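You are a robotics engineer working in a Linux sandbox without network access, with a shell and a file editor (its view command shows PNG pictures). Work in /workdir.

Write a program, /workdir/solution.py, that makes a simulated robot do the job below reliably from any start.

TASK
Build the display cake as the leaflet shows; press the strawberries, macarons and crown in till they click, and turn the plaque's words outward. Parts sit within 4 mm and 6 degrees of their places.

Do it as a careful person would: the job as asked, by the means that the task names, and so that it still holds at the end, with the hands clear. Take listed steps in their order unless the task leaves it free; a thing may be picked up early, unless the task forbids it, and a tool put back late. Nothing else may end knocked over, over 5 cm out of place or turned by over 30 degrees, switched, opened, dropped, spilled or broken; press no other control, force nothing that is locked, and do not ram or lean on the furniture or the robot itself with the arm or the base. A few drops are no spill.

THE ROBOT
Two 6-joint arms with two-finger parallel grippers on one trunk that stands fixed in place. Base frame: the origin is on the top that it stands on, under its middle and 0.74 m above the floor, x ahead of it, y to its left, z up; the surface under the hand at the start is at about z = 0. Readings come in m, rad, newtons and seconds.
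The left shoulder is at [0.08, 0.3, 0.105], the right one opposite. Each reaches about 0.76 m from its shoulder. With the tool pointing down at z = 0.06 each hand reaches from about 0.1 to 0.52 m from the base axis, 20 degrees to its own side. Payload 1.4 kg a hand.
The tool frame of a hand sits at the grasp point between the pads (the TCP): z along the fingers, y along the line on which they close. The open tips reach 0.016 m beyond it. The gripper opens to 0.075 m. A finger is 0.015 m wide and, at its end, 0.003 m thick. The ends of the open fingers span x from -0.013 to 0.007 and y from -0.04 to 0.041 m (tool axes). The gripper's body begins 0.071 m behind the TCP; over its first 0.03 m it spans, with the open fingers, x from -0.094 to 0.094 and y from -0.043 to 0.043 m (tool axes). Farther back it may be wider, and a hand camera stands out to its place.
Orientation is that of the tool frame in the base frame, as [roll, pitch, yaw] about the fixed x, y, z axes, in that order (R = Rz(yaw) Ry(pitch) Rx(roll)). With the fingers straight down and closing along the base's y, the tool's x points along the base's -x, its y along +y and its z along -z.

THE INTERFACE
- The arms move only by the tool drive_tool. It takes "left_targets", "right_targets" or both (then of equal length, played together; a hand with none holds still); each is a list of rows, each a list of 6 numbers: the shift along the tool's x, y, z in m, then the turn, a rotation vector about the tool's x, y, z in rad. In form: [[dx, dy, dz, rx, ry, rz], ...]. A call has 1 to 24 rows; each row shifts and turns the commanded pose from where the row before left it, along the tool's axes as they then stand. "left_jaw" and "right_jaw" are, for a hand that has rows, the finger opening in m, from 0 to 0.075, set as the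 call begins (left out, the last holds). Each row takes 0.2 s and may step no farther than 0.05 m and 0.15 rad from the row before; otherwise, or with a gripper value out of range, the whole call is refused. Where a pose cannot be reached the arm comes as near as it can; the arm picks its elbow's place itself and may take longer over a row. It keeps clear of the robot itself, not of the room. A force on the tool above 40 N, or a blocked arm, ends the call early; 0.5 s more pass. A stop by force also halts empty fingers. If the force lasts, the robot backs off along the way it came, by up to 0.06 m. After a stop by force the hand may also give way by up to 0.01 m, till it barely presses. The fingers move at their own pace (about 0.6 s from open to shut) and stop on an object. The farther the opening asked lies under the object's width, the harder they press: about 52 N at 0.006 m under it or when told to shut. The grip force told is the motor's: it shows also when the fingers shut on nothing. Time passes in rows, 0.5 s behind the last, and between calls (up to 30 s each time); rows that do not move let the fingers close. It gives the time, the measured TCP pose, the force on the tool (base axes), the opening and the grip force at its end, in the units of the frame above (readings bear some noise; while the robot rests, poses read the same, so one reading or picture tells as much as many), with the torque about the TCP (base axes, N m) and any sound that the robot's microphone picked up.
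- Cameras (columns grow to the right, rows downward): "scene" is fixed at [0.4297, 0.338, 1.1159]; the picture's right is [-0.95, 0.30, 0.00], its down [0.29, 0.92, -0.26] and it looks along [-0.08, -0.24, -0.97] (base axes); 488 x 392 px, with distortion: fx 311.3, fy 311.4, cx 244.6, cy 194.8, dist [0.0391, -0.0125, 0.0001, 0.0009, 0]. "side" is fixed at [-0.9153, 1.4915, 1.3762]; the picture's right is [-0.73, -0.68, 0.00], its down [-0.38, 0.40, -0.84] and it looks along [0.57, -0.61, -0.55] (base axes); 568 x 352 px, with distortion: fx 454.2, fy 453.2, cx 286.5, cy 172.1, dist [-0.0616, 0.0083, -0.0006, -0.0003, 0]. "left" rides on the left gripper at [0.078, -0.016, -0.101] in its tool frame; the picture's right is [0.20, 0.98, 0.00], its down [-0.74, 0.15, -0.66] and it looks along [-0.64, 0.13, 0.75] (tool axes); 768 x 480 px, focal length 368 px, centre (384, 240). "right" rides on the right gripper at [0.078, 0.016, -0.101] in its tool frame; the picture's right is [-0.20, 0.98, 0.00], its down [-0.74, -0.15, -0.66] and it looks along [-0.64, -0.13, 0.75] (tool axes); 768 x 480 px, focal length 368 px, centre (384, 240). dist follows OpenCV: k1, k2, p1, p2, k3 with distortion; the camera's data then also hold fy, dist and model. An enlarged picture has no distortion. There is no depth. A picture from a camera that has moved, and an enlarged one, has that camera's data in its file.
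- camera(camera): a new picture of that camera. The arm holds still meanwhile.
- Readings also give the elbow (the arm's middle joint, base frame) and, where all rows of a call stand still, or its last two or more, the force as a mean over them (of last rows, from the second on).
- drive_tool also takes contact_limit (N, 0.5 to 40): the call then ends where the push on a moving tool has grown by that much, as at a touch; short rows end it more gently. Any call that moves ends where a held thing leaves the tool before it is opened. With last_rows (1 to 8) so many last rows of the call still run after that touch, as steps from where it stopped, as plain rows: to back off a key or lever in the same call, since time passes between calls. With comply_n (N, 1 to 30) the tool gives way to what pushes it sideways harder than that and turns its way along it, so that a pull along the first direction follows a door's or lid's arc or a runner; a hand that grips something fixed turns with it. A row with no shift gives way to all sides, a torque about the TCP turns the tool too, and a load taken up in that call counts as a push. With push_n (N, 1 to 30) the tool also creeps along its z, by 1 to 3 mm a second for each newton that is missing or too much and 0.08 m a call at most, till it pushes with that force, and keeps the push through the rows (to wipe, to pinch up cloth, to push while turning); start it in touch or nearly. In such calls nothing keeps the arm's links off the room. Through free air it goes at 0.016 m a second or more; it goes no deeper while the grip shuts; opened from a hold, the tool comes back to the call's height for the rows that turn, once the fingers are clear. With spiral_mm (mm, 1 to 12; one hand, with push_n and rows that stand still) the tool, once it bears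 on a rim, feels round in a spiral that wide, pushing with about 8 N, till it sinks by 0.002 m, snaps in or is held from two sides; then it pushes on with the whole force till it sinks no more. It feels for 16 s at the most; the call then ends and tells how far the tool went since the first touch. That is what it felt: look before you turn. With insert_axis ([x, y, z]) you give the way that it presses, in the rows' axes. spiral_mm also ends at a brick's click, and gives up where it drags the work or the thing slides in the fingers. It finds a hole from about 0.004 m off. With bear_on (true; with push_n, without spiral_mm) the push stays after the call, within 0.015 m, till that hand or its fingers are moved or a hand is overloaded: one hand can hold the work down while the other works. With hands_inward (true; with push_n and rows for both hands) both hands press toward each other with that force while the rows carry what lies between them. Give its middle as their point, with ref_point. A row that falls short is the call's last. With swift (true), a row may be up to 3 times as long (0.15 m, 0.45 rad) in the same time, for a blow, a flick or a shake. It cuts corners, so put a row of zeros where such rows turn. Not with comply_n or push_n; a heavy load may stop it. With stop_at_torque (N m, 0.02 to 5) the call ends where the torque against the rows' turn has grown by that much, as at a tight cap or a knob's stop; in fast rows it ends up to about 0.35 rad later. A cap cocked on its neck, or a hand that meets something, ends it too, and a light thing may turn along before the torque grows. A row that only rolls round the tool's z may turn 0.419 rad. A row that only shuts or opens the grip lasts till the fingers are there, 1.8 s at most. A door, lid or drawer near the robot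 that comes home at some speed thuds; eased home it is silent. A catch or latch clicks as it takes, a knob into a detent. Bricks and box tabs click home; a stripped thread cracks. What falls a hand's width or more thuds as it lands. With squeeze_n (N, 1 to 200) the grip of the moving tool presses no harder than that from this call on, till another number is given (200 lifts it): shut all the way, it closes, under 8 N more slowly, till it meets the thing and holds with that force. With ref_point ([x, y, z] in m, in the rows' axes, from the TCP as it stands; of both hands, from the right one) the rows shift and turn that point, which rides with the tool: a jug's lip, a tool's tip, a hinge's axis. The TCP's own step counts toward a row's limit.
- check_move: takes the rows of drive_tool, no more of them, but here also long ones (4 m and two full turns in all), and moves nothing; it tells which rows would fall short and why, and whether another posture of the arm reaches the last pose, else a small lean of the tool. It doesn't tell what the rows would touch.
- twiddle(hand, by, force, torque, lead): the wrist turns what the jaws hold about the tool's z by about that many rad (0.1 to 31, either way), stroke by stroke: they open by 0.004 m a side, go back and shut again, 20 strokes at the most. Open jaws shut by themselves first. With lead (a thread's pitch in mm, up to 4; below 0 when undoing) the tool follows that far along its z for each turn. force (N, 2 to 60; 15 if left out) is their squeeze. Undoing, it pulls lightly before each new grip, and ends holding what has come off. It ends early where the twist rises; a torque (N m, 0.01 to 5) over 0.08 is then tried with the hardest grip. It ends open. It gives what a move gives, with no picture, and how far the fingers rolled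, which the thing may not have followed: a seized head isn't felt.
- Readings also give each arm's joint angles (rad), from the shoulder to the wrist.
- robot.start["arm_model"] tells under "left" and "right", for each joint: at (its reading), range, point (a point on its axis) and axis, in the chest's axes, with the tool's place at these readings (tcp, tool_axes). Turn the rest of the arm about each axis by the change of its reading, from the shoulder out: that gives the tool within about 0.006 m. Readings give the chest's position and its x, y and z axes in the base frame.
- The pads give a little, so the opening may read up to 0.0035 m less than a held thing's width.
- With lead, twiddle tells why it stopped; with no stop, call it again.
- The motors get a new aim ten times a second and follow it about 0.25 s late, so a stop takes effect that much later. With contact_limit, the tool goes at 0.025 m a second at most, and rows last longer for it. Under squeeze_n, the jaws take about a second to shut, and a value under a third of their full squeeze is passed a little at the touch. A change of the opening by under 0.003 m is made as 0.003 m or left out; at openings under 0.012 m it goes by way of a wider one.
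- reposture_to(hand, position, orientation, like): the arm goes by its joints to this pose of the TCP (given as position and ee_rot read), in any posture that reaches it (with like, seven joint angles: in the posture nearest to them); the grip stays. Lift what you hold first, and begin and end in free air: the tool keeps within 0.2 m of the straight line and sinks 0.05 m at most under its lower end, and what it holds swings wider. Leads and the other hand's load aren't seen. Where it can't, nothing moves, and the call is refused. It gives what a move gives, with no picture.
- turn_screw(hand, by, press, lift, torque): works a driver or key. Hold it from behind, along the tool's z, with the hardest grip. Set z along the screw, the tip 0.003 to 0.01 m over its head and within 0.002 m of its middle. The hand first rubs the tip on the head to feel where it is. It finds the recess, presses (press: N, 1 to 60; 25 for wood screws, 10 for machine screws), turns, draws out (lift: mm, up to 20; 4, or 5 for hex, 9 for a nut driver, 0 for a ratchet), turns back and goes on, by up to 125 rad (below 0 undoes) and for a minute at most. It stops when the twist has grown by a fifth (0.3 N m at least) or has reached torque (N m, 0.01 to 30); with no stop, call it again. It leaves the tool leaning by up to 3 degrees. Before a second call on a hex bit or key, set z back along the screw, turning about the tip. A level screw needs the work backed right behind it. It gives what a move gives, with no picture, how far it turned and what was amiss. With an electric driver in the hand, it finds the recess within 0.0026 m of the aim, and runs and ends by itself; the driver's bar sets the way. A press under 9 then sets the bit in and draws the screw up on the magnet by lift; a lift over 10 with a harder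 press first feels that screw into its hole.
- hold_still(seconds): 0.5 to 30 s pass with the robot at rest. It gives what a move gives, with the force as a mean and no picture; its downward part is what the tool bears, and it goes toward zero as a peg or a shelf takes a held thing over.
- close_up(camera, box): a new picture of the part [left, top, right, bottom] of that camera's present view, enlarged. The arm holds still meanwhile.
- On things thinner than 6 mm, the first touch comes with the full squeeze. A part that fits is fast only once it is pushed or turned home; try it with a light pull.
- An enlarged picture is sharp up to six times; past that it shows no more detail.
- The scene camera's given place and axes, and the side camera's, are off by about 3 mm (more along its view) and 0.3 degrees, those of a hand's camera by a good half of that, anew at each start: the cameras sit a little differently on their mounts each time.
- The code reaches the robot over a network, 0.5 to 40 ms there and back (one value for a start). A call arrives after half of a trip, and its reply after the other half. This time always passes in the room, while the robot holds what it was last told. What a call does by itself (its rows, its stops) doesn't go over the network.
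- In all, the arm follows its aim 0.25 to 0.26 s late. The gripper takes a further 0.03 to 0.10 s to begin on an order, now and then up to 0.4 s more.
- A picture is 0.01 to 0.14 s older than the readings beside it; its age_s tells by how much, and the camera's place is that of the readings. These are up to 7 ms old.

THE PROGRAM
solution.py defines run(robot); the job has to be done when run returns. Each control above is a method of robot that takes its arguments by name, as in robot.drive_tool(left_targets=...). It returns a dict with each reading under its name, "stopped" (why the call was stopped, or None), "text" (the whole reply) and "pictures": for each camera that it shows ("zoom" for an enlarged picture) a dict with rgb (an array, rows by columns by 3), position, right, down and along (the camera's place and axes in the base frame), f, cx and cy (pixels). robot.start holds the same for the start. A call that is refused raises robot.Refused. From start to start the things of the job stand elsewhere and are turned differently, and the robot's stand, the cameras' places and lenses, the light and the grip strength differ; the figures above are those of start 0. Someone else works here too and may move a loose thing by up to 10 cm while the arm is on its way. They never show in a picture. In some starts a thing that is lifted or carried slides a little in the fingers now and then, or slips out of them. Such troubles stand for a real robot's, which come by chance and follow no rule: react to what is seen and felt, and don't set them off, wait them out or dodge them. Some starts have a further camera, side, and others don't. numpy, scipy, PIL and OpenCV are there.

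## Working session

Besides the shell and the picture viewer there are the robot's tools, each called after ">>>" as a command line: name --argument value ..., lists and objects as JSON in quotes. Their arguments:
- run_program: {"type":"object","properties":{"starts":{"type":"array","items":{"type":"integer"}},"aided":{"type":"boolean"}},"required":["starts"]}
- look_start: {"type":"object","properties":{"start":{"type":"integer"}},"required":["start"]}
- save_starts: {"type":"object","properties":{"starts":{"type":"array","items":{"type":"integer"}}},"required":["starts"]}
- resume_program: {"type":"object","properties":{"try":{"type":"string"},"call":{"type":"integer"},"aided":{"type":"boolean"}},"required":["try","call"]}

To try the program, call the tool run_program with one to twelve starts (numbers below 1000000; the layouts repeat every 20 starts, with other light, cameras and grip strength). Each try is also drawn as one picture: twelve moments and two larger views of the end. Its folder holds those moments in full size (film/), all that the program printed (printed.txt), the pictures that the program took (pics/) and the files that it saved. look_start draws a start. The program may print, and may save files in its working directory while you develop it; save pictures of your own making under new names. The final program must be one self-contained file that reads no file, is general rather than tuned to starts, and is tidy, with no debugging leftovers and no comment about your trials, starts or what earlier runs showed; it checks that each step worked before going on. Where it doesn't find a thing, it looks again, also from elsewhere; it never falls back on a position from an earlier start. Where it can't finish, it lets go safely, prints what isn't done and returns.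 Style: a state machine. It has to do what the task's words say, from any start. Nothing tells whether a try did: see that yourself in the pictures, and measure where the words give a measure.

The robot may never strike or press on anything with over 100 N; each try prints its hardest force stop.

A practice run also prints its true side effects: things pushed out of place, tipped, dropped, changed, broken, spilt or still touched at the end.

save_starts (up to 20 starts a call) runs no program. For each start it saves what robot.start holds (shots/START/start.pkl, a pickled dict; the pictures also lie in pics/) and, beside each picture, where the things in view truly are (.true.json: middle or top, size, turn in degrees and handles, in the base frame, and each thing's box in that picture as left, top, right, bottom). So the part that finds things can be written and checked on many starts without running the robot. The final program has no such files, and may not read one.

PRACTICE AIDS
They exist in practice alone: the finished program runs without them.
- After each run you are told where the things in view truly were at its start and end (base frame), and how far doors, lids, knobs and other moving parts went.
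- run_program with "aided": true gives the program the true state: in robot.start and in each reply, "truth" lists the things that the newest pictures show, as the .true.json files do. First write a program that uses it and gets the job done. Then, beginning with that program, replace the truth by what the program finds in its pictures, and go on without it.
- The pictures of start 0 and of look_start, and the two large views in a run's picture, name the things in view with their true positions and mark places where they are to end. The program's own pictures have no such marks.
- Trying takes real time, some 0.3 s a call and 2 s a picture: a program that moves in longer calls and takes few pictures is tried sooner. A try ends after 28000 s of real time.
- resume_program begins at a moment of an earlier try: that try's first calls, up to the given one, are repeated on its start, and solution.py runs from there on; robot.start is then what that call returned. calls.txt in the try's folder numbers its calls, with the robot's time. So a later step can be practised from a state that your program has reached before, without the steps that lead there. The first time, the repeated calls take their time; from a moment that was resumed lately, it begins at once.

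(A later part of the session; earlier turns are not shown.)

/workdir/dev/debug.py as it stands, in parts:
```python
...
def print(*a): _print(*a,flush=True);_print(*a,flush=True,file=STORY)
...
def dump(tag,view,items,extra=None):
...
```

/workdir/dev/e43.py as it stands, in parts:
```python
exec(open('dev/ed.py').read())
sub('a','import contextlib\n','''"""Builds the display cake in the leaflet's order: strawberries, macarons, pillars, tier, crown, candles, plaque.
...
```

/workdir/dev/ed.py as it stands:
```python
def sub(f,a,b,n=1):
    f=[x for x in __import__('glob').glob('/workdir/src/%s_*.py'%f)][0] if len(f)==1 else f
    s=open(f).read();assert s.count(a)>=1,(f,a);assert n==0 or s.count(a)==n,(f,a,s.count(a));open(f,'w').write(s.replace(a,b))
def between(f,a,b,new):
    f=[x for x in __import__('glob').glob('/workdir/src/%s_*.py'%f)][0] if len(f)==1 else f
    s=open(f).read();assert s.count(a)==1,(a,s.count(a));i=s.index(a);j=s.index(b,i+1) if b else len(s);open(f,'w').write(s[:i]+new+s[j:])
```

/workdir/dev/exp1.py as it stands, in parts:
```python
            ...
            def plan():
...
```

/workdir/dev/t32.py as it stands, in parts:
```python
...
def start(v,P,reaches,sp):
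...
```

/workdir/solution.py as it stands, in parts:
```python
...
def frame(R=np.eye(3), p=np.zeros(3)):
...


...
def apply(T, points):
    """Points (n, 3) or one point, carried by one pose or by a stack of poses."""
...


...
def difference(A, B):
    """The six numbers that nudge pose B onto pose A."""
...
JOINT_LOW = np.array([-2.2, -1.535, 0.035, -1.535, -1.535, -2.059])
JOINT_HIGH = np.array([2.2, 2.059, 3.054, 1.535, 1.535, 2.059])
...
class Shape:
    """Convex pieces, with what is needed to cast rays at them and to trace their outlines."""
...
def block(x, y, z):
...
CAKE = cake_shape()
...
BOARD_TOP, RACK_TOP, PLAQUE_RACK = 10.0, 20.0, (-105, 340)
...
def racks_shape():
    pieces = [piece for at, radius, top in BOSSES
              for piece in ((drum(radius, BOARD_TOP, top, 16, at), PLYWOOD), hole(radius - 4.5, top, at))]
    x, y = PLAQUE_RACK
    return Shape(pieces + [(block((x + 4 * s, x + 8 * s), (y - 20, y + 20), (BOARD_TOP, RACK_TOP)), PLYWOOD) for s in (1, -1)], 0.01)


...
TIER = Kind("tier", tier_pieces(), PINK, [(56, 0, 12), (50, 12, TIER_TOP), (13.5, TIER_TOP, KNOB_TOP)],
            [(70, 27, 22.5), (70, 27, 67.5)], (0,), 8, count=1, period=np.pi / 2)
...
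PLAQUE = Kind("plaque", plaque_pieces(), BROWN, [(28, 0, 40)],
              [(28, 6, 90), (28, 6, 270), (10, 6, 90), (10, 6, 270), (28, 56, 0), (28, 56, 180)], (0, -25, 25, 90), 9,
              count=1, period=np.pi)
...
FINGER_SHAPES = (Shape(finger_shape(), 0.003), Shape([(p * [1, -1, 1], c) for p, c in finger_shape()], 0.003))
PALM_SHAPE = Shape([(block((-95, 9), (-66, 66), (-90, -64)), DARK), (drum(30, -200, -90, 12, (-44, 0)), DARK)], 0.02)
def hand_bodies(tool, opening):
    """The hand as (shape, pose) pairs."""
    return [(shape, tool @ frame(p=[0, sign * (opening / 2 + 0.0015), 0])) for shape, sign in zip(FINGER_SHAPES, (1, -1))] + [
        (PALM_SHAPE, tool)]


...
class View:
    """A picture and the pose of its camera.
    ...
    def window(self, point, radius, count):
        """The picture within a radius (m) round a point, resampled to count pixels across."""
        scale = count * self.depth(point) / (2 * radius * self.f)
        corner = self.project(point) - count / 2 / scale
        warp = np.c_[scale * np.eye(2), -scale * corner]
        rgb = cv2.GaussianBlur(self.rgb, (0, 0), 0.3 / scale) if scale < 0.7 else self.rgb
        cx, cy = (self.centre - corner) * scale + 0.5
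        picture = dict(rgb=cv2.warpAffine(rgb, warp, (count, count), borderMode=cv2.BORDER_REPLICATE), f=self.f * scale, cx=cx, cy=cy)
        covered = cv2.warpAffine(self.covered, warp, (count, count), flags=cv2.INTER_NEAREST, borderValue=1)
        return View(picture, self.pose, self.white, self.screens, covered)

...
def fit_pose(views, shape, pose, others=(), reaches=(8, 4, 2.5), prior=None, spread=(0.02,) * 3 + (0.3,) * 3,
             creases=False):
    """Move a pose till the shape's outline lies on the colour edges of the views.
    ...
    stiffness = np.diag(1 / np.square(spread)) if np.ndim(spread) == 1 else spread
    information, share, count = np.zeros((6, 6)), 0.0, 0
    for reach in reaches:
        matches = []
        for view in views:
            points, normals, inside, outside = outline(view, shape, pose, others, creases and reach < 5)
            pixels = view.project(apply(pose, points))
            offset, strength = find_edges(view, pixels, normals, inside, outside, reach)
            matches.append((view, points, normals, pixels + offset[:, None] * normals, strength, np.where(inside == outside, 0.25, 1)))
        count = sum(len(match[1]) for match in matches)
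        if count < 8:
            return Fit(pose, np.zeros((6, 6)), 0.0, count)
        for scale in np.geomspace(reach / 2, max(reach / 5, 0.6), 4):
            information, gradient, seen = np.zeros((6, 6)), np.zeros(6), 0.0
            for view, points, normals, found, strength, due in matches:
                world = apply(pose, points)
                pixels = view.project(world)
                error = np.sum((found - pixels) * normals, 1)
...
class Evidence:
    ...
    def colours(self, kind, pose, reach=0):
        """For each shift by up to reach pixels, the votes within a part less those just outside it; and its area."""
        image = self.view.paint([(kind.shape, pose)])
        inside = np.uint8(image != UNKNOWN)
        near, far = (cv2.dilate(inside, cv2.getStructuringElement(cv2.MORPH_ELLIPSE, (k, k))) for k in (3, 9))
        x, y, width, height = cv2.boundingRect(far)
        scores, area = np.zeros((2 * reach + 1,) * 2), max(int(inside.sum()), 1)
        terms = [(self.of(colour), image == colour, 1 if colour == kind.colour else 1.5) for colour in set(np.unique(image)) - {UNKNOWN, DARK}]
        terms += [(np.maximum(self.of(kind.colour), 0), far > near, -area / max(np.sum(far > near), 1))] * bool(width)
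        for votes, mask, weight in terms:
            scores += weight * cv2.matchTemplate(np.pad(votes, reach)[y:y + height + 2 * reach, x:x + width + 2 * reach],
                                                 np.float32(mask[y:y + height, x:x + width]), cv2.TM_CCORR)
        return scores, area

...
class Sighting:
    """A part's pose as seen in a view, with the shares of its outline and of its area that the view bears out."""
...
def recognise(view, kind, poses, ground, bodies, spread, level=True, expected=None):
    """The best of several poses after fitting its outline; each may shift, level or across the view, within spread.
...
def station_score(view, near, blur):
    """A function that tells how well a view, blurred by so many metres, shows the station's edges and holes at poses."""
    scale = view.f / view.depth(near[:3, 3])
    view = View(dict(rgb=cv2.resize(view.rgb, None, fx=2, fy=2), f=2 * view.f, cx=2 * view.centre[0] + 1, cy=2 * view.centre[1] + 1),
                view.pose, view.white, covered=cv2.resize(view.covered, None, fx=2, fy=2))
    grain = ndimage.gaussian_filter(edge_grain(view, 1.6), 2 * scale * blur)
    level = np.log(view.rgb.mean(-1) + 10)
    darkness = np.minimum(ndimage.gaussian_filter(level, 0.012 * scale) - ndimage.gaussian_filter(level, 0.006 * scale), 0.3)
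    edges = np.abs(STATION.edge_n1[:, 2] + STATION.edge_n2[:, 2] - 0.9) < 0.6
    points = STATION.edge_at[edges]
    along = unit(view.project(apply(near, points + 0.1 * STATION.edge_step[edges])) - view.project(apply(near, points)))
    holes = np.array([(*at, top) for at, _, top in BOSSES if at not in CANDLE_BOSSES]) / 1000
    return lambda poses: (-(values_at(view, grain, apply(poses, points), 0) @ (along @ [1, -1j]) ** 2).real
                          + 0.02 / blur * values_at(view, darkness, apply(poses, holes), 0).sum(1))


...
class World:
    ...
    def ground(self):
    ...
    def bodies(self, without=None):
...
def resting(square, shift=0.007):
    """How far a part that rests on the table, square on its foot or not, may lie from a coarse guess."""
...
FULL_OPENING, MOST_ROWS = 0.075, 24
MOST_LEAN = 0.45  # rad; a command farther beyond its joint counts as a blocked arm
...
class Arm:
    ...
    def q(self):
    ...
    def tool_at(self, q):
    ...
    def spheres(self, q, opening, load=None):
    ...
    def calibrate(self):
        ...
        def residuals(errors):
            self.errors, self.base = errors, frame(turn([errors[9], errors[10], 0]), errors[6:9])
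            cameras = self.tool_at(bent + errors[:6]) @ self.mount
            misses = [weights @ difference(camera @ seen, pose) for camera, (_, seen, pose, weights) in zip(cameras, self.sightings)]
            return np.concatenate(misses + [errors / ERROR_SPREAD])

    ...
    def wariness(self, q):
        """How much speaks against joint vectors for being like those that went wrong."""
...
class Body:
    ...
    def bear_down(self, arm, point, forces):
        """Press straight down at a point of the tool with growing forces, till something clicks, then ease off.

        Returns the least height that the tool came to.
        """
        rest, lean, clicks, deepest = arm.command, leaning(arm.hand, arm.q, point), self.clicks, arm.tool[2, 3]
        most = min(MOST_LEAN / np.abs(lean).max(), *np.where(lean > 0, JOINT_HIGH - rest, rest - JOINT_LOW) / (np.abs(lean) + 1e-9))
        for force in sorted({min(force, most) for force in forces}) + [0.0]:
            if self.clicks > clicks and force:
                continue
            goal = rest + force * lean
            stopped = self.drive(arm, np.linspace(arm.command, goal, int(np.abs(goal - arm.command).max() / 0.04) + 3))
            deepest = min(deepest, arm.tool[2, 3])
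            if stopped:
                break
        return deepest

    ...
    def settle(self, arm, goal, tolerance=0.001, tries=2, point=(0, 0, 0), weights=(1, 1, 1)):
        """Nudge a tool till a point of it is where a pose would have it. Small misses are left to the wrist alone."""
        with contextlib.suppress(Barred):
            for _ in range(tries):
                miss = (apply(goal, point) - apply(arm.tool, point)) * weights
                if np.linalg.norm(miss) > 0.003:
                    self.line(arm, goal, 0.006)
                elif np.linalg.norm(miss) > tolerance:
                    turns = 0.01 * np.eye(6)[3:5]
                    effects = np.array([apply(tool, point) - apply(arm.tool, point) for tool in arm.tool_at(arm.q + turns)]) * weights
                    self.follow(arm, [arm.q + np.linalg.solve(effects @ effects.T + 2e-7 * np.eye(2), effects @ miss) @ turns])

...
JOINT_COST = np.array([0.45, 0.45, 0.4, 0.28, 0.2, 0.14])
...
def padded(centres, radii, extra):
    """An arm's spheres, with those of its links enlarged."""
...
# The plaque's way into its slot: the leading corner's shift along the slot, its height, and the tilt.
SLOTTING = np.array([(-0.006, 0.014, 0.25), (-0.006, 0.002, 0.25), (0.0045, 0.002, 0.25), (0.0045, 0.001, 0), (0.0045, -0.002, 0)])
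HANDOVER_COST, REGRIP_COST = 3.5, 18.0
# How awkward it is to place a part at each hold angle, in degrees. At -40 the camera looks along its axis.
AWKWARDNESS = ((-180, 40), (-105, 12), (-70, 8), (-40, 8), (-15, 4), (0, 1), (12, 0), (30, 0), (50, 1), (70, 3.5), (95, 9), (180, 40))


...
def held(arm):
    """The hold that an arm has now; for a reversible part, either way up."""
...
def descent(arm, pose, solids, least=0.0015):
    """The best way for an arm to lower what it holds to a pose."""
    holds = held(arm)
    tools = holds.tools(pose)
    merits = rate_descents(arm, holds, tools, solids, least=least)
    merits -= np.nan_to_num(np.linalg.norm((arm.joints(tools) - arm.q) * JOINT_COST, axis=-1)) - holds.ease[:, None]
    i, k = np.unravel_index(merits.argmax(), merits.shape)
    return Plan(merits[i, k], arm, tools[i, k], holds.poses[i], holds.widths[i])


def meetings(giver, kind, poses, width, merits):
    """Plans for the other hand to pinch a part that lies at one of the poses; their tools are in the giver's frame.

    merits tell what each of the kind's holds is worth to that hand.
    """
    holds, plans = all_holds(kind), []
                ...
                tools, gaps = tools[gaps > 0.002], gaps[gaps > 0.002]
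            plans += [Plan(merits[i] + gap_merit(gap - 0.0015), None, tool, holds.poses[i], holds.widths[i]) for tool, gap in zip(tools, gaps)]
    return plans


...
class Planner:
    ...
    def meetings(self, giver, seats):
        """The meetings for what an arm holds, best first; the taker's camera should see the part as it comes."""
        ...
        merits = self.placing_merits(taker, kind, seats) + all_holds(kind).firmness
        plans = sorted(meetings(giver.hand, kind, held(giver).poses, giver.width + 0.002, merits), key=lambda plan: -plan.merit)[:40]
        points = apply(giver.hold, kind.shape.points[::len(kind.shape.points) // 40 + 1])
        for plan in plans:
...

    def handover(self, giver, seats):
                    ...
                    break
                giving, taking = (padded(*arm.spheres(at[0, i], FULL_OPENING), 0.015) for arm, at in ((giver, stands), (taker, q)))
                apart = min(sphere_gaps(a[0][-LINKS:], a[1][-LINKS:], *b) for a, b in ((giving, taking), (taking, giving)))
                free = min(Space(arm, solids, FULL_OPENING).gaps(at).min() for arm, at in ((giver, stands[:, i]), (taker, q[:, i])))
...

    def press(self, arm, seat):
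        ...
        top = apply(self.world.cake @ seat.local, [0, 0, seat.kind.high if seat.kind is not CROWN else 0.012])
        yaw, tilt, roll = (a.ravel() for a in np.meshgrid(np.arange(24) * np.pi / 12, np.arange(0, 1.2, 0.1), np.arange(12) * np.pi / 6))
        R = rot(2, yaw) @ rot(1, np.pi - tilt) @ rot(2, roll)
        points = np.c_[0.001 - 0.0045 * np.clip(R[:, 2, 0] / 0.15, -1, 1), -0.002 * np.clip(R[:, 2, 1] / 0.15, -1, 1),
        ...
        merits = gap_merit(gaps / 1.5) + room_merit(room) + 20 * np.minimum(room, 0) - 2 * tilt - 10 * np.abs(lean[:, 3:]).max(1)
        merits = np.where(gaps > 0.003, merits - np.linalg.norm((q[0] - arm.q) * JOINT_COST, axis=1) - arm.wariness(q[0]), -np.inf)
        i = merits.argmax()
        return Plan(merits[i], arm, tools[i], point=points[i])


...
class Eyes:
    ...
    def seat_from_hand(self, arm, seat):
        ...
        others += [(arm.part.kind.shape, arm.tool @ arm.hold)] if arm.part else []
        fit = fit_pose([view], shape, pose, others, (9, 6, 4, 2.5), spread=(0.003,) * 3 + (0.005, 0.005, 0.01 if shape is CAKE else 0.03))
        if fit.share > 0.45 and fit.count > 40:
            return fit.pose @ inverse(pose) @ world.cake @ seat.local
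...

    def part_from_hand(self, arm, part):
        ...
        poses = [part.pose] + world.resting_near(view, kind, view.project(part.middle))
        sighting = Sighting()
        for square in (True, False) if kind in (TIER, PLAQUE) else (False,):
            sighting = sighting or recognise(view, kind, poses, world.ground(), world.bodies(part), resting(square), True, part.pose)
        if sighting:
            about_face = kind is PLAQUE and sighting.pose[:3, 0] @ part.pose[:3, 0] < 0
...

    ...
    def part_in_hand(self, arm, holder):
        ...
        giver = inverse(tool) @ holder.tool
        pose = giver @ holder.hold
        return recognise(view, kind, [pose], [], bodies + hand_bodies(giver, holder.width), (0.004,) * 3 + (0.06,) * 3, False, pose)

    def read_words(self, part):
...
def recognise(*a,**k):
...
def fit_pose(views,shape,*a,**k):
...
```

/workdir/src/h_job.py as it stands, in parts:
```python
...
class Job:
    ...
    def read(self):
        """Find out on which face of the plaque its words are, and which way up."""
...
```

```bash
cd /workdir && cp -r src src_v10_prewrap && cat > dev/wrap.py <<'E'
import ast,glob,io,tokenize,sys
LIM=124
def once(src,skip):
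    lines=src.split('\n');toks=list(tokenize.generate_tokens(io.StringIO(src).readline));stack=[];c={};fs=0
    for k,t in enumerate(toks):
        if t.type==tokenize.FSTRING_START: fs+=1
        if t.type==tokenize.FSTRING_END: fs-=1
        if fs: continue
        r=t.start[0]
        if t.type==tokenize.OP and t.string in ')]}': stack.pop();continue
        if stack and len(lines[r-1])>LIM and toks[k-1].end[0]==r and toks[k-1].type!=tokenize.NL and t.type not in(tokenize.NL,tokenize.COMMENT):
            p=toks[k-1].string;pen=None
            if t.string=='for': pen=-6
            elif t.string in('if','else','and','or'): pen=1
            elif p==',': pen=0 if not stack[-1][1] else 30
            elif t.string in('+','-','@','*','/') and lines[r-1][t.end[1]:t.end[1]+1]==' ' and lines[r-1][t.start[1]-1]==' ': pen=6 if t.string in '+-' else 9
            if pen is not None: c.setdefault(r,[]).append((len(stack)*10+pen,t.start[1],stack[-1][0]))
        if stack and t.string=='for': stack[-1][1]=True
        if t.type==tokenize.OP and t.string in '([{': stack.append([t.end[1],False])
    for r,L in c.items():
        l=lines[r-1]
        if l in skip: continue
        ok=[(s+0.02*abs(col-100),col,ind) for s,col,ind in L if col-1<=LIM and ind+len(l)-col<=LIM and col-ind>6 and s<27 and ind<75]
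        if not ok: skip.add(l);continue
        _,col,ind=min(ok);lines[r-1:r]=[l[:col].rstrip(),' '*ind+l[col:]];print('\n'.join(lines[r-1:r+1]))
        return '\n'.join(lines)
for f in sorted(glob.glob('src/*.py')):
    s=s0=open(f).read();skip=set()
    while (n:=once(s,skip)): s=n
    assert ast.dump(ast.parse(s))==ast.dump(ast.parse(s0))
    open(f,'w').write(s)
E
python3 dev/wrap.py > /tmp/wrap.txt; wc -l /tmp/wrap.txt; cut -c1-130 /tmp/wrap.txt | awk 'NR%2==0' | sed 's/^ */  /' ; echo ======; cat src/*.py | awk 'length>124{print length": "$0}'
```

```text
96 /tmp/wrap.txt
  for k, colour in enumerate((SPONGE, WHITE, RED, WHITE, SPONGE))]
  0.03)
  for s in (1, -1)], 0.01)
  (15.4, 1, 13.3)] + [(12.6, side, 10.5) for side in (-1, 0, 1)]
  [peg(3, 9), (lathe([(9, 0), (13.5, 3), (15, 10), (13.8, 18), (9.7, 27.6), (4, 34)], 32), RED)],
  for shape, sign in zip(FINGER_SHAPES, (1, -1))] + [
  int(self.f * radius / depth), 1, -1)
  f=self.f * scale, cx=cx, cy=cy)
  np.where(inside == outside, 0.25, 1)))
  for colour in set(np.unique(image)) - {UNKNOWN, DARK}]
  + 1.5 * evidence.edges(kind, pose, steps)).ravel() - 0.03 * np.sum((moves / spread[:3]) ** 2, 1)
  other) > 0.25 or np.linalg.norm((pose - other)[:3, 3]) > 0.008 for other, _, _ in starts):
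  cy=2 * view.centre[1] + 1),
  0.3)
  (radius / 1000, (high - low) / 2000), owner)
  (0.002,) * 3 + (0.04,) * 3, False, pose)
  for pose, place, centre, ok in zip(poses, places, centres, fits.any(1)) if ok]
  tool[..., :3, 2]], -2)
  for camera, (_, seen, pose, weights) in zip(cameras, self.sightings)]
  for square, barred in squares)
  - arm.tool_at(arm.aim))[:3, 3]) > leeway * (1 + arm.doubt)
  *np.where(lean > 0, JOINT_HIGH - rest, rest - JOINT_LOW) / (np.abs(lean) + 1e-9))
  for tool in arm.tool_at(arm.q + turns)]) * weights
  other.load()) if other else arm_spheres(hand, aside(hand), FULL_OPENING)
  count)) @ rot(2, rng.uniform(0, 2 * np.pi, count))
  (0.0045, 0.001, 0), (0.0045, -0.002, 0)])
  (70, 3.5), (95, 9), (180, 40))
  PLAQUE) else ((0.0065, -1.0), (0.011, 0.0))
  for tool, gap in zip(tools, gaps)]
  for seat in seats]
  cost), pose in itertools.product(ways, [part.pose] + [flipped(kind, part.pose)] * kind.reversible):
  slack, rises) + holds.firmness[:, None]
  plan))
  + np.c_[0 * along, side * along, height]) @ inverse(arm.hold)
  key=lambda plan: -plan.merit)[:40]
  for arm, at in ((giver, stands), (taker, q)))
  for arm, at in ((giver, stands[:, i]), (taker, q[:, i])))
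  meeting.hold, meeting.width,
  np.arange(12) * np.pi / 6))
  -np.inf)
  TIER: "right", CANDLE: "right"}
  spread=(0.003,) * 3 + (0.005, 0.005, 0.01 if shape is CAKE else 0.03))
  resting(square), True, part.pose)
  kind.shape.radius + 0.01))
  (0.004,) * 3 + (0.06,) * 3, False, pose)
  part.pose), True
  (4.0 if kind.clicks or kind is TIER else 2.0,))
  and part.failures < MOST_ATTEMPTS]
======
127:         favour = 0 if expected is None else 0.03 * (pose is expected) - 0.2 * (angle_between(pose[:3, 2], expected[:3, 2]) > 2)
127:         """Send an arm's command through joint vectors that begin with the present one. Returns why it ended early, or None."""
127:                     self.follow(arm, [arm.q + np.linalg.solve(effects @ effects.T + 2e-7 * np.eye(2), effects @ miss) @ turns])
125:     """Ways to hold a part: its poses in the tool's frame, the widths of the grip, their firmness, their ease for placing."""
129:         merits = gap_merit(gaps / 1.5) + room_merit(room) + 20 * np.minimum(room, 0) - 2 * tilt - 10 * np.abs(lean[:, 3:]).max(1)
138: PARKING = np.array(list(itertools.product(np.arange(-0.4, 2.1, 0.4), (-0.9, -0.3, 0.2, 0.7), (0.7, 1.2, 1.7, 1.9), (0.2, 1.0), [0], [0])))
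```

```bash
cd /workdir && cp src_v10_prewrap/*.py src/ && cat > dev/e44.py <<'E'
exec(open('dev/ed.py').read())
sub('b','''    return Shape(pieces + [(block((x + 4 * s, x + 8 * s), (y - 20, y + 20), (BOARD_TOP, RACK_TOP)), PLYWOOD) for s in (1, -1)], 0.01)''',
'''    cheeks = [(block((x + 4 * s, x + 8 * s), (y - 20, y + 20), (BOARD_TOP, RACK_TOP)), PLYWOOD) for s in (1, -1)]
    return Shape(pieces + cheeks, 0.01)''')
sub('b','''    return [(shape, tool @ frame(p=[0, sign * (opening / 2 + 0.0015), 0])) for shape, sign in zip(FINGER_SHAPES, (1, -1))] + [
        (PALM_SHAPE, tool)]''','''    pads = [tool @ frame(p=[0, sign * (opening / 2 + 0.0015), 0]) for sign in (1, -1)]
    return [*zip(FINGER_SHAPES, pads), (PALM_SHAPE, tool)]''')
sub('c','''        picture = dict(rgb=cv2.warpAffine(rgb, warp, (count, count), borderMode=cv2.BORDER_REPLICATE), f=self.f * scale, cx=cx, cy=cy)
''','''        rgb = cv2.warpAffine(rgb, warp, (count, count), borderMode=cv2.BORDER_REPLICATE)
        picture = dict(rgb=rgb, f=self.f * scale, cx=cx, cy=cy)
''')
sub('c','''            matches.append((view, points, normals, pixels + offset[:, None] * normals, strength, np.where(inside == outside, 0.25, 1)))
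''','''            found, due = pixels + offset[:, None] * normals, np.where(inside == outside, 0.25, 1)
            matches.append((view, points, normals, found, strength, due))
''')
sub('c','''1 if colour == kind.colour else 1.5) for colour in set''','''1 if colour == kind.colour else 1.5)
                 for colour in set''')
sub('c','''.ravel() - 0.03 * np.sum((moves / spread[:3]) ** 2, 1)''','''.ravel()
        scores -= 0.03 * np.sum((moves / spread[:3]) ** 2, 1)''')
sub('c','''    view = View(dict(rgb=cv2.resize(view.rgb, None, fx=2, fy=2), f=2 * view.f, cx=2 * view.centre[0] + 1, cy=2 * view.centre[1] + 1),
''','''    cx, cy = 2 * view.centre + 1
    view = View(dict(rgb=cv2.resize(view.rgb, None, fx=2, fy=2), f=2 * view.f, cx=cx, cy=cy),
''')
sub('e','''difference(camera @ seen, pose) for camera,''','''difference(camera @ seen, pose)
                      for camera,''')
sub('e','''        most = min(MOST_LEAN / np.abs(lean).max(), *np.where(lean > 0, JOINT_HIGH - rest, rest - JOINT_LOW) / (np.abs(lean) + 1e-9))
''','''        room = np.where(lean > 0, JOINT_HIGH - rest, rest - JOINT_LOW)
        most = min(MOST_LEAN / np.abs(lean).max(), *room / (np.abs(lean) + 1e-9))
''')
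sub('e','''                    effects = np.array([apply(tool, point) - apply(arm.tool, point) for tool in arm.tool_at(arm.q + turns)]) * weights
''','''                    effects = (apply(arm.tool_at(arm.q + turns), point) - apply(arm.tool, point)) * weights
''')
sub('f','''(0.0045, 0.002, 0.25), (0.0045, 0.001, 0),''','''(0.0045, 0.002, 0.25),
                     (0.0045, 0.001, 0),''')
sub('f','''(0, 1), (12, 0), (30, 0),''','''(0, 1),
               (12, 0), (30, 0),''')
sub('f','''holds.poses[i], holds.widths[i]) for tool, gap in zip(tools, gaps)]''','''holds.poses[i], holds.widths[i])
                      for tool, gap in zip(tools, gaps)]''')
sub('f','''slack, rises) + holds.firmness[:, None]
''','''slack, rises)
            merits += holds.firmness[:, None]
''')
sub('f','''        plans = sorted(meetings(giver.hand, kind, held(giver).poses, giver.width + 0.002, merits), key=lambda plan: -plan.merit)[:40]
''','''        plans = meetings(giver.hand, kind, held(giver).poses, giver.width + 0.002, merits)
        plans = sorted(plans, key=lambda plan: -plan.merit)[:40]
''')
sub('f','''                giving, taking = (padded(*arm.spheres(at[0, i], FULL_OPENING), 0.015) for arm, at in ((giver, stands), (taker, q)))
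''','''                pair = ((giver, stands[:, i]), (taker, q[:, i]))
                giving, taking = (padded(*arm.spheres(at[0], FULL_OPENING), 0.015) for arm, at in pair)
''')
sub('f','''for arm, at in ((giver, stands[:, i]), (taker, q[:, i])))''','''for arm, at in pair)''')
sub('f','''        yaw, tilt, roll = (a.ravel() for a in np.meshgrid(np.arange(24) * np.pi / 12, np.arange(0, 1.2, 0.1), np.arange(12) * np.pi / 6))
''','''        grid = np.meshgrid(np.arange(24) * np.pi / 12, np.arange(0, 1.2, 0.1), np.arange(12) * np.pi / 6)
        yaw, tilt, roll = (a.ravel() for a in grid)
''')
sub('f','''        merits = np.where(gaps > 0.003, merits - np.linalg.norm((q[0] - arm.q) * JOINT_COST, axis=1) - arm.wariness(q[0]), -np.inf)
''','''        merits -= np.linalg.norm((q[0] - arm.q) * JOINT_COST, axis=1) + arm.wariness(q[0])
        merits = np.where(gaps > 0.003, merits, -np.inf)
''')
sub('g','''(0.7, 1.2, 1.7, 1.9), (0.2, 1.0), [0], [0])))''','''(0.7, 1.2, 1.7, 1.9),
                                          (0.2, 1.0), [0], [0])))''')
sub('g','''        fit = fit_pose([view], shape, pose, others, (9, 6, 4, 2.5), spread=(0.003,) * 3 + (0.005, 0.005, 0.01 if shape is CAKE else 0.03))
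''','''        spread = (0.003,) * 3 + (0.005, 0.005, 0.01 if shape is CAKE else 0.03)
        fit = fit_pose([view], shape, pose, others, (9, 6, 4, 2.5), spread=spread)
''')
sub('g','''        sighting = Sighting()
        for square in (True, False) if kind in (TIER, PLAQUE) else (False,):
            sighting = sighting or recognise(view, kind, poses, world.ground(), world.bodies(part), resting(square), True, part.pose)
''','''        sighting, bodies = Sighting(), world.bodies(part)
        for square in (True, False) if kind in (TIER, PLAQUE) else (False,):
            sighting = sighting or recognise(view, kind, poses, world.ground(), bodies, resting(square), True, part.pose)
''')
sub('g','''        pose = giver @ holder.hold
        return recognise(view, kind, [pose], [], bodies + hand_bodies(giver, holder.width), (0.004,) * 3 + (0.06,) * 3, False, pose)
''','''        pose, bodies = giver @ holder.hold, bodies + hand_bodies(giver, holder.width)
        return recognise(view, kind, [pose], [], bodies, (0.004,) * 3 + (0.06,) * 3, False, pose)
''')
E
python3 dev/e44.py && cat src/*.py | awk 'length>130' ; cat src/*.py > solution.py && python3 -c "
import solution; print('ok')" && wc solution.py && cp -r src src_v10
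```

```text
ok
  2773  17590 143502 solution.py
```

>>> run_program --starts '[40,41,42,43,44,45,46,47,48,49]' --aided false

```text
start 40: the program ran to its end; ended at 1008 s after 1062 calls; force stops 0; side effects: none; picture: runs/027_start40/film.png
truly, at the start (base frame, m): display cake middle [0.334, 0.028, 0.039], turned -97.0 degrees; cake pillar middle [0.529, -0.27, 0.009], turned 85.0 degrees; cake pillar middle [0.429, -0.25, 0.046], turned -112.0 degrees; cake pillar middle [0.391, -0.392, 0.046], turned 78.0 degrees; cake pillar middle [0.374, -0.239, 0.046], turned -36.0 degrees; upper tier middle [0.259, -0.208, 0.051], turned -57.0 degrees; model candle middle [0.362, -0.322, 0.039], turned -94.0 degrees; model candle middle [0.319, -0.366, 0.039], turned -94.0 degrees; model candle middle [0.267, -0.315, 0.039], turned -94.0 degrees; model candle middle [0.224, -0.359, 0.039], turned -94.0 degrees; greeting plaque middle [0.312, 0.372, 0.03], turned -94.0 degrees; model strawberry middle [0.275, 0.383, 0.023], turned -105.0 degrees; model macaron middle [0.469, 0.374, 0.025], turned -84.0 degrees; model strawberry middle [0.21, 0.339, 0.014], turned -156.0 degrees; model macaron middle [0.39, 0.156, 0.018], turned -130.0 degrees; model strawberry middle [0.3, 0.295, 0.024], turned -151.0 degrees
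truly, at the end (base frame, m): display cake middle [0.334, 0.028, 0.039], turned -97.0 degrees; cake pillar middle [0.331, 0.002, 0.104], turned -127.0 degrees; cake pillar middle [0.382, -0.003, 0.104], turned 103.0 degrees; cake pillar middle [0.337, 0.053, 0.104], turned -25.0 degrees; upper tier middle [0.36, 0.025, 0.172], turned -97.0 degrees; model candle middle [0.388, 0.047, 0.213], turned -53.0 degrees; model candle middle [0.338, 0.054, 0.213], turned -52.0 degrees; model candle middle [0.382, -0.003, 0.213], turned -84.0 degrees; model candle middle [0.332, 0.004, 0.213], turned -93.0 degrees; greeting plaque middle [0.219, 0.042, 0.028], turned -97.0 degrees; model strawberry middle [0.299, -0.023, 0.091], turned 146.0 degrees; model macaron middle [0.351, -0.052, 0.084], turned -82.0 degrees; model strawberry middle [0.313, 0.085, 0.091], turned 41.0 degrees; model macaron middle [0.436, 0.015, 0.084], turned -41.0 degrees; model strawberry middle [0.421, 0.072, 0.091], turned 77.0 degrees; model macaron middle [0.369, 0.101, 0.084], turned 76.0 degrees
The cake is built.

start 41: the program ran to its end; ended at 1214 s after 1320 calls; force stops 0; side effects: none; picture: runs/027_start41/film.png
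truly, at the start (base frame, m): display cake middle [0.303, 0.026, 0.039], turned -86.0 degrees; cake pillar middle [0.446, -0.2, 0.046], turned -43.0 degrees; cake pillar middle [0.41, -0.407, 0.036], turned -113.0 degrees; cake pillar middle [0.351, -0.18, 0.046], turned 119.0 degrees; cake pillar middle [0.521, -0.374, 0.012], turned 112.0 degrees; upper tier middle [0.248, -0.232, 0.051], turned 42.0 degrees; model candle middle [0.349, -0.323, 0.039], turned -86.0 degrees; model candle middle [0.312, -0.372, 0.039], turned -86.0 degrees; model candle middle [0.254, -0.328, 0.039], turned -86.0 degrees; model candle middle [0.217, -0.378, 0.039], turned -86.0 degrees; greeting plaque middle [0.207, 0.358, 0.03], turned -86.0 degrees; model strawberry middle [0.243, 0.465, 0.013], turned -138.0 degrees; model macaron middle [0.392, 0.465, 0.015], turned -173.0 degrees; model strawberry middle [0.208, 0.466, 0.014], turned 31.0 degrees; model macaron middle [0.238, 0.189, 0.025], turned -23.0 degrees; model strawberry middle [0.277, 0.431, 0.024], turned 148.0 degrees
truly, at the end (base frame, m): display cake middle [0.304, 0.026, 0.039], turned -86.0 degrees; cake pillar middle [0.354, 0.054, 0.104], turned 54.0 degrees; cake pillar middle [0.357, 0.004, 0.104], turned -12.0 degrees; cake pillar middle [0.306, 0.0, 0.104], turned -152.0 degrees; cake pillar middle [0.302, 0.051, 0.104], turned -60.0 degrees; upper tier middle [0.33, 0.028, 0.172], turned 95.0 degrees; model candle middle [0.357, 0.004, 0.213], turned -36.0 degrees; model candle middle [0.302, 0.051, 0.213], turned -51.0 degrees; model candle middle [0.353, 0.055, 0.213], turned -65.0 degrees; model candle middle [0.307, 0.0, 0.213], turned -53.0 degrees; greeting plaque middle [0.188, 0.018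, 0.028], turned -87.0 degrees; model strawberry middle [0.271, 0.078, 0.091], turned 175.0 degrees; model macaron middle [0.406, 0.033, 0.084], turned -126.0 degrees; model strawberry middle [0.38, 0.085, 0.091], turned 160.0 degrees; model macaron middle [0.324, 0.104, 0.084], turned 22.0 degrees; model strawberry middle [0.279, -0.031, 0.091], turned 129.0 degrees
The cake is built.

start 42: the program ran to its end; ended at 1051 s after 1068 calls; force stops 0; side effects: none; picture: runs/027_start42/film.png
truly, at the start (base frame, m): display cake middle [0.303, 0.096, 0.039], turned -82.0 degrees; cake pillar middle [0.396, -0.213, 0.046], turned 99.0 degrees; cake pillar middle [0.398, -0.155, 0.046], turned -10.0 degrees; cake pillar middle [0.283, -0.291, 0.046], turned -34.0 degrees; cake pillar middle [0.45, -0.335, 0.036], turned 12.0 degrees; upper tier middle [0.277, -0.118, 0.051], turned -84.0 degrees; model candle middle [0.358, -0.249, 0.039], turned -90.0 degrees; model candle middle [0.318, -0.296, 0.039], turned -90.0 degrees; model candle middle [0.263, -0.25, 0.039], turned -90.0 degrees; model candle middle [0.223, -0.297, 0.039], turned -90.0 degrees; greeting plaque middle [0.253, 0.438, 0.03], turned -90.0 degrees; model strawberry middle [0.204, 0.508, 0.023], turned 112.0 degrees; model macaron middle [0.459, 0.495, 0.023], turned -23.0 degrees; model strawberry middle [0.302, 0.536, 0.013], turned -23.0 degrees; model macaron middle [0.428, 0.422, 0.027], turned -90.0 degrees; model strawberry middle [0.299, 0.474, 0.023], turned 31.0 degrees
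truly, at the end (base frame, m): display cake middle [0.303, 0.097, 0.039], turned -82.0 degrees; cake pillar middle [0.358, 0.078, 0.104], turned 83.0 degrees; cake pillar middle [0.307, 0.071, 0.104], turned -52.0 degrees; cake pillar middle [0.3, 0.122, 0.104], turned -6.0 degrees; cake pillar middle [0.351, 0.129, 0.104], turned 21.0 degrees; upper tier middle [0.329, 0.1, 0.172], turned -84.0 degrees; model candle middle [0.351, 0.129, 0.213], turned -73.0 degrees; model candle middle [0.356, 0.078, 0.213], turned -76.0 degrees; model candle middle [0.306, 0.072, 0.213], turned -94.0 degrees; model candle middle [0.301, 0.123, 0.213], turned -52.0 degrees; greeting plaque middle [0.188, 0.081, 0.028], turned -82.0 degrees; model strawberry middle [0.267, 0.146, 0.091], turned 118.0 degrees; model macaron middle [0.34, 0.024, 0.084], turned -40.0 degrees; model strawberry middle [0.375, 0.162, 0.091], turned 132.0 degrees; model macaron middle [0.405, 0.111, 0.084], turned -153.0 degrees; model strawberry middle [0.391, 0.054, 0.091], turned 155.0 degrees
hand_over: the right fingers missed the strawberry
The cake is built.

start 43: the program ran to its end; ended at 1067 s after 1120 calls; force stops 0; side effects: none; picture: runs/027_start43/film.png
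truly, at the start (base frame, m): display cake middle [0.368, -0.019, 0.039], turned -83.0 degrees; cake pillar middle [0.53, -0.272, 0.046], turned 62.0 degrees; cake pillar middle [0.484, -0.413, 0.046], turned 9.0 degrees; cake pillar middle [0.485, -0.357, 0.046], turned 79.0 degrees; cake pillar middle [0.399, -0.382, 0.046], turned 124.0 degrees; upper tier middle [0.357, -0.267, 0.051], turned -83.0 degrees; model candle middle [0.429, -0.362, 0.039], turned -83.0 degrees; model candle middle [0.395, -0.413, 0.039], turned -83.0 degrees; model candle middle [0.335, -0.373, 0.039], turned -83.0 degrees; model candle middle [0.301, -0.425, 0.039], turned -83.0 degrees; greeting plaque middle [0.248, 0.312, 0.03], turned -83.0 degrees; model strawberry middle [0.25, 0.237, 0.024], turned -52.0 degrees; model macaron middle [0.405, 0.429, 0.013], turned -30.0 degrees; model strawberry middle [0.308, 0.358, 0.024], turned 38.0 degrees; model macaron middle [0.424, 0.315, 0.027], turned -83.0 degrees; model strawberry middle [0.153, 0.148, 0.013], turned 163.0 degrees
truly, at the end (base frame, m): display cake middle [0.368, -0.019, 0.039], turned -83.0 degrees; cake pillar middle [0.366, 0.006, 0.104], turned 98.0 degrees; cake pillar middle [0.371, -0.044, 0.104], turned 46.0 degrees; cake pillar middle [0.416, 0.012, 0.104], turned 167.0 degrees; cake pillar middle [0.422, -0.038, 0.104], turned -103.0 degrees; upper tier middle [0.393, -0.016, 0.172], turned 6.0 degrees; model candle middle [0.415, 0.012, 0.213], turned -89.0 degrees; model candle middle [0.42, -0.039, 0.213], turned -76.0 degrees; model candle middle [0.364, 0.007, 0.213], turned -92.0 degrees; model candle middle [0.37, -0.044, 0.213], turned -73.0 degrees; greeting plaque middle [0.253, -0.032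, 0.028], turned -84.0 degrees; model strawberry middle [0.441, 0.045, 0.091], turned 165.0 degrees; model macaron middle [0.47, -0.007, 0.084], turned -178.0 degrees; model strawberry middle [0.454, -0.063, 0.091], turned 104.0 degrees; model macaron middle [0.317, -0.025, 0.084], turned -94.0 degrees; model strawberry middle [0.333, 0.032, 0.091], turned 121.0 degrees
pick: the right hand has met something
The cake is built.

start 44: the program ran to its end; ended at 1051 s after 1143 calls; force stops 0; side effects: none; picture: runs/027_start44/film.png
truly, at the start (base frame, m): display cake middle [0.326, 0.118, 0.039], turned -85.0 degrees; cake pillar middle [0.427, -0.278, 0.046], turned 85.0 degrees; cake pillar middle [0.375, -0.258, 0.046], turned 57.0 degrees; cake pillar middle [0.484, -0.16, 0.046], turned 1.0 degrees; cake pillar middle [0.37, -0.323, 0.036], turned 17.0 degrees; upper tier middle [0.347, -0.115, 0.051], turned 122.0 degrees; model candle middle [0.378, -0.227, 0.039], turned -85.0 degrees; model candle middle [0.343, -0.278, 0.039], turned -85.0 degrees; model candle middle [0.283, -0.236, 0.039], turned -85.0 degrees; model candle middle [0.248, -0.286, 0.039], turned -85.0 degrees; greeting plaque middle [0.215, 0.449, 0.03], turned -85.0 degrees; model strawberry middle [0.188, 0.469, 0.023], turned -18.0 degrees; model macaron middle [0.413, 0.516, 0.025], turned -108.0 degrees; model strawberry middle [0.27, 0.465, 0.023], turned 16.0 degrees; model macaron middle [0.348, 0.438, 0.025], turned -178.0 degrees; model strawberry middle [0.25, 0.569, 0.014], turned 111.0 degrees
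truly, at the end (base frame, m): display cake middle [0.326, 0.118, 0.039], turned -85.0 degrees; cake pillar middle [0.38, 0.097, 0.104], turned 82.0 degrees; cake pillar middle [0.376, 0.148, 0.104], turned 74.0 degrees; cake pillar middle [0.329, 0.092, 0.104], turned -3.0 degrees; cake pillar middle [0.324, 0.143, 0.104], turned 91.0 degrees; upper tier middle [0.352, 0.12, 0.172], turned -176.0 degrees; model candle middle [0.375, 0.147, 0.213], turned -69.0 degrees; model candle middle [0.379, 0.096, 0.213], turned -30.0 degrees; model candle middle [0.324, 0.143, 0.213], turned -59.0 degrees; model candle middle [0.329, 0.092, 0.213], turned -84.0 degrees; greeting plaque middle [0.211, 0.107, 0.028], turned -85.0 degrees; model strawberry middle [0.293, 0.169, 0.091], turned -179.0 degrees; model macaron middle [0.429, 0.127, 0.084], turned -175.0 degrees; model strawberry middle [0.303, 0.061, 0.091], turned 165.0 degrees; model macaron middle [0.275, 0.113, 0.084], turned 104.0 degrees; model strawberry middle [0.411, 0.071, 0.091], turned 108.0 degrees
pick: the left arm may not go there
The cake is built.

start 45: the program ran to its end; ended at 953 s after 1055 calls; force stops 0; side effects: none; picture: runs/027_start45/film.png
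truly, at the start (base frame, m): display cake middle [0.348, 0.034, 0.039], turned -95.0 degrees; cake pillar middle [0.385, -0.386, 0.046], turned -115.0 degrees; cake pillar middle [0.25, -0.416, 0.036], turned -68.0 degrees; cake pillar middle [0.433, -0.103, 0.014], turned -176.0 degrees; cake pillar middle [0.371, -0.423, 0.036], turned 167.0 degrees; upper tier middle [0.292, -0.205, 0.051], turned 97.0 degrees; model candle middle [0.348, -0.334, 0.039], turned -94.0 degrees; greeting plaque middle [0.294, 0.359, 0.03], turned -94.0 degrees; model strawberry middle [0.204, 0.265, 0.014], turned -143.0 degrees; model macaron middle [0.473, 0.446, 0.013], turned -157.0 degrees; model strawberry middle [0.347, 0.297, 0.024], turned -7.0 degrees; model macaron middle [0.468, 0.33, 0.027], turned -94.0 degrees; model strawberry middle [0.322, 0.473, 0.013], turned 102.0 degrees; model macaron middle [0.463, 0.266, 0.027], turned -94.0 degrees; model strawberry middle [0.344, 0.214, 0.023], turned -66.0 degrees; model macaron middle [0.415, 0.208, 0.025], turned 142.0 degrees
truly, at the end (base frame, m): display cake middle [0.348, 0.034, 0.039], turned -95.0 degrees; cake pillar middle [0.397, 0.005, 0.104], turned -4.0 degrees; cake pillar middle [0.346, 0.009, 0.104], turned 51.0 degrees; cake pillar middle [0.401, 0.056, 0.104], turned -56.0 degrees; cake pillar middle [0.35, 0.06, 0.104], turned -58.0 degrees; upper tier middle [0.374, 0.033, 0.172], turned 175.0 degrees; model candle middle [0.402, 0.057, 0.213], turned -55.0 degrees; model candle middle [0.351, 0.061, 0.213], turned -54.0 degrees; model candle middle [0.398, 0.006, 0.213], turned -84.0 degrees; model candle middle [0.347, 0.01, 0.213], turned 15.0 degrees; greeting plaque middle [0.232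, 0.043, 0.028], turned -95.0 degrees; model strawberry middle [0.324, 0.091, 0.091], turned 160.0 degrees; model macaron middle [0.45, 0.026, 0.084], turned 40.0 degrees; model strawberry middle [0.423, -0.026, 0.091], turned 97.0 degrees; model macaron middle [0.297, 0.038, 0.084], turned -165.0 degrees; model strawberry middle [0.315, -0.018, 0.091], turned -19.0 degrees
The cake is built.

start 46: the program ran to its end; ended at 996 s after 1066 calls; force stops 0; side effects: none; picture: runs/027_start46/film.png
truly, at the start (base frame, m): display cake middle [0.364, -0.109, 0.039], turned -80.0 degrees; cake pillar middle [0.421, -0.238, 0.016], turned 176.0 degrees; cake pillar middle [0.503, -0.264, 0.046], turned 46.0 degrees; cake pillar middle [0.445, -0.528, 0.046], turned -82.0 degrees; cake pillar middle [0.443, -0.305, 0.046], turned -11.0 degrees; upper tier middle [0.34, -0.366, 0.051], turned -87.0 degrees; model candle middle [0.435, -0.459, 0.039], turned -83.0 degrees; model candle middle [0.4, -0.51, 0.039], turned -83.0 degrees; model candle middle [0.34, -0.47, 0.039], turned -83.0 degrees; model candle middle [0.306, -0.521, 0.039], turned -83.0 degrees; greeting plaque middle [0.254, 0.213, 0.03], turned -83.0 degrees; model strawberry middle [0.218, 0.319, 0.014], turned 172.0 degrees; model macaron middle [0.395, 0.273, 0.025], turned -169.0 degrees; model strawberry middle [0.18, 0.131, 0.013], turned 147.0 degrees; model macaron middle [0.387, 0.21, 0.025], turned -83.0 degrees; model strawberry middle [0.358, 0.143, 0.034], turned -83.0 degrees
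truly, at the end (base frame, m): display cake middle [0.364, -0.109, 0.039], turned -80.0 degrees; cake pillar middle [0.36, -0.084, 0.104], turned 101.0 degrees; cake pillar middle [0.369, -0.134, 0.104], turned -44.0 degrees; cake pillar middle [0.419, -0.126, 0.104], turned -40.0 degrees; upper tier middle [0.389, -0.104, 0.172], turned -81.0 degrees; model candle middle [0.419, -0.124, 0.213], turned -39.0 degrees; model candle middle [0.411, -0.074, 0.213], turned -33.0 degrees; model candle middle [0.36, -0.083, 0.213], turned -102.0 degrees; model candle middle [0.369, -0.133, 0.213], turned -48.0 degrees; greeting plaque middle [0.25, -0.129, 0.028], turned -80.0 degrees; model strawberry middle [0.453, -0.149, 0.091], turned -96.0 degrees; model macaron middle [0.466, -0.092, 0.084], turned 162.0 degrees; model strawberry middle [0.345, -0.168, 0.091], turned -175.0 degrees; model macaron middle [0.403, -0.181, 0.084], turned -134.0 degrees; model strawberry middle [0.327, -0.061, 0.091], turned -129.0 degrees; model macaron middle [0.377, -0.029, 0.084], turned 159.0 degrees
pick: the right fingers missed the crown
The cake is built.

start 47: the program ran to its end; ended at 1082 s after 1099 calls; force stops 0; side effects: none; picture: runs/027_start47/film.png
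truly, at the start (base frame, m): display cake middle [0.368, -0.01, 0.039], turned -84.0 degrees; cake pillar middle [0.403, -0.452, 0.036], turned -81.0 degrees; cake pillar middle [0.584, -0.343, 0.012], turned -82.0 degrees; cake pillar middle [0.45, -0.256, 0.046], turned 39.0 degrees; cake pillar middle [0.478, -0.437, 0.036], turned 113.0 degrees; upper tier middle [0.303, -0.234, 0.051], turned 153.0 degrees; model candle middle [0.421, -0.355, 0.039], turned -84.0 degrees; model candle middle [0.386, -0.405, 0.039], turned -84.0 degrees; model candle middle [0.327, -0.364, 0.039], turned -84.0 degrees; model candle middle [0.291, -0.415, 0.039], turned -84.0 degrees; greeting plaque middle [0.256, 0.32, 0.03], turned -84.0 degrees; model strawberry middle [0.23, 0.182, 0.023], turned -26.0 degrees; model macaron middle [0.425, 0.383, 0.027], turned -84.0 degrees; model strawberry middle [0.136, 0.166, 0.013], turned -163.0 degrees; model macaron middle [0.369, 0.285, 0.023], turned -86.0 degrees; model strawberry middle [0.3, 0.243, 0.024], turned 17.0 degrees
truly, at the end (base frame, m): display cake middle [0.368, -0.01, 0.039], turned -84.0 degrees; cake pillar middle [0.422, -0.031, 0.104], turned 47.0 degrees; cake pillar middle [0.417, 0.02, 0.104], turned 48.0 degrees; cake pillar middle [0.37, -0.036, 0.104], turned 142.0 degrees; cake pillar middle [0.366, 0.016, 0.104], turned -125.0 degrees; upper tier middle [0.393, -0.007, 0.172], turned 95.0 degrees; model candle middle [0.421, -0.029, 0.213], turned -34.0 degrees; model candle middle [0.416, 0.021, 0.213], turned -39.0 degrees; model candle middle [0.366, 0.017, 0.213], turned -45.0 degrees; model candle middle [0.371, -0.034, 0.213], turned -47.0 degrees; greeting plaque middle [0.253, -0.021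, 0.028], turned -84.0 degrees; model strawberry middle [0.334, 0.041, 0.091], turned -163.0 degrees; model macaron middle [0.401, -0.084, 0.084], turned -164.0 degrees; model strawberry middle [0.345, -0.067, 0.091], turned 134.0 degrees; model macaron middle [0.47, 0.0, 0.084], turned -80.0 degrees; model strawberry middle [0.443, 0.052, 0.091], turned 123.0 degrees
The cake is built.

start 48: the program ran to its end; ended at 1038 s after 1067 calls; force stops 0; side effects: none; picture: runs/027_start48/film.png
truly, at the start (base frame, m): display cake middle [0.328, -0.108, 0.039], turned -96.0 degrees; cake pillar middle [0.483, -0.324, 0.009], turned -89.0 degrees; cake pillar middle [0.393, -0.36, 0.046], turned 71.0 degrees; cake pillar middle [0.326, -0.51, 0.046], turned 83.0 degrees; cake pillar middle [0.426, -0.559, 0.036], turned 98.0 degrees; upper tier middle [0.271, -0.341, 0.051], turned -129.0 degrees; model candle middle [0.311, -0.456, 0.039], turned -96.0 degrees; model candle middle [0.267, -0.498, 0.039], turned -96.0 degrees; model candle middle [0.217, -0.446, 0.039], turned -96.0 degrees; model candle middle [0.172, -0.488, 0.039], turned -96.0 degrees; greeting plaque middle [0.285, 0.239, 0.03], turned -96.0 degrees; model strawberry middle [0.259, 0.287, 0.024], turned 26.0 degrees; model macaron middle [0.438, 0.316, 0.013], turned -48.0 degrees; model strawberry middle [0.303, 0.349, 0.014], turned 1.0 degrees; model macaron middle [0.432, 0.019, 0.018], turned 176.0 degrees; model strawberry middle [0.358, 0.351, 0.013], turned 41.0 degrees
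truly, at the end (base frame, m): display cake middle [0.328, -0.108, 0.039], turned -96.0 degrees; cake pillar middle [0.332, -0.083, 0.104], turned -88.0 degrees; cake pillar middle [0.377, -0.139, 0.104], turned 79.0 degrees; cake pillar middle [0.326, -0.133, 0.104], turned 107.0 degrees; cake pillar middle [0.383, -0.087, 0.104], turned -152.0 degrees; upper tier middle [0.355, -0.11, 0.172], turned -96.0 degrees; model candle middle [0.332, -0.081, 0.213], turned -52.0 degrees; model candle middle [0.378, -0.137, 0.213], turned -43.0 degrees; model candle middle [0.383, -0.086, 0.213], turned -70.0 degrees; model candle middle [0.327, -0.132, 0.213], turned -58.0 degrees; greeting plaque middle [0.213, -0.095, 0.028], turned -96.0 degrees; model strawberry middle [0.414, -0.062, 0.091], turned 105.0 degrees; model macaron middle [0.431, -0.118, 0.084], turned 166.0 degrees; model strawberry middle [0.402, -0.17, 0.091], turned 82.0 degrees; model macaron middle [0.346, -0.187, 0.084], turned -145.0 degrees; model strawberry middle [0.294, -0.159, 0.091], turned -45.0 degrees
pick: the crown isn't where it was
The cake is built.

start 49: the program ran to its end; ended at 1001 s after 1106 calls; force stops 0; side effects: none; picture: runs/027_start49/film.png
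truly, at the start (base frame, m): display cake middle [0.306, -0.018, 0.039], turned -93.0 degrees; cake pillar middle [0.383, -0.193, 0.046], turned -48.0 degrees; cake pillar middle [0.353, -0.411, 0.046], turned -44.0 degrees; cake pillar middle [0.382, -0.352, 0.046], turned 122.0 degrees; cake pillar middle [0.276, -0.474, 0.009], turned -2.0 degrees; upper tier middle [0.26, -0.223, 0.051], turned -172.0 degrees; model candle middle [0.326, -0.353, 0.039], turned -93.0 degrees; model candle middle [0.283, -0.398, 0.039], turned -93.0 degrees; model candle middle [0.231, -0.349, 0.039], turned -93.0 degrees; model candle middle [0.189, -0.394, 0.039], turned -93.0 degrees; greeting plaque middle [0.259, 0.339, 0.03], turned -93.0 degrees; model strawberry middle [0.168, 0.3, 0.014], turned 74.0 degrees; model macaron middle [0.458, 0.407, 0.025], turned -145.0 degrees; model strawberry middle [0.316, 0.444, 0.013], turned -66.0 degrees; model macaron middle [0.372, 0.35, 0.025], turned -76.0 degrees; model strawberry middle [0.343, 0.286, 0.024], turned 150.0 degrees
truly, at the end (base frame, m): display cake middle [0.306, -0.018, 0.039], turned -93.0 degrees; cake pillar middle [0.305, -0.044, 0.104], turned 30.0 degrees; cake pillar middle [0.356, -0.046, 0.104], turned 9.0 degrees; cake pillar middle [0.359, 0.005, 0.104], turned -156.0 degrees; cake pillar middle [0.308, 0.008, 0.104], turned 106.0 degrees; upper tier middle [0.332, -0.019, 0.172], turned -92.0 degrees; model candle middle [0.307, 0.007, 0.213], turned -52.0 degrees; model candle middle [0.356, -0.045, 0.213], turned -50.0 degrees; model candle middle [0.358, 0.005, 0.213], turned -91.0 degrees; model candle middle [0.306, -0.044, 0.213], turned 28.0 degrees; greeting plaque middle [0.19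, -0.011, 0.028], turned -93.0 degrees; model strawberry middle [0.389, 0.032, 0.091], turned 156.0 degrees; model macaron middle [0.255, -0.015, 0.084], turned -119.0 degrees; model strawberry middle [0.383, -0.077, 0.091], turned 129.0 degrees; model macaron middle [0.409, -0.024, 0.084], turned -41.0 degrees; model strawberry middle [0.28, 0.038, 0.091], turned 149.0 degrees
The cake is built.
```

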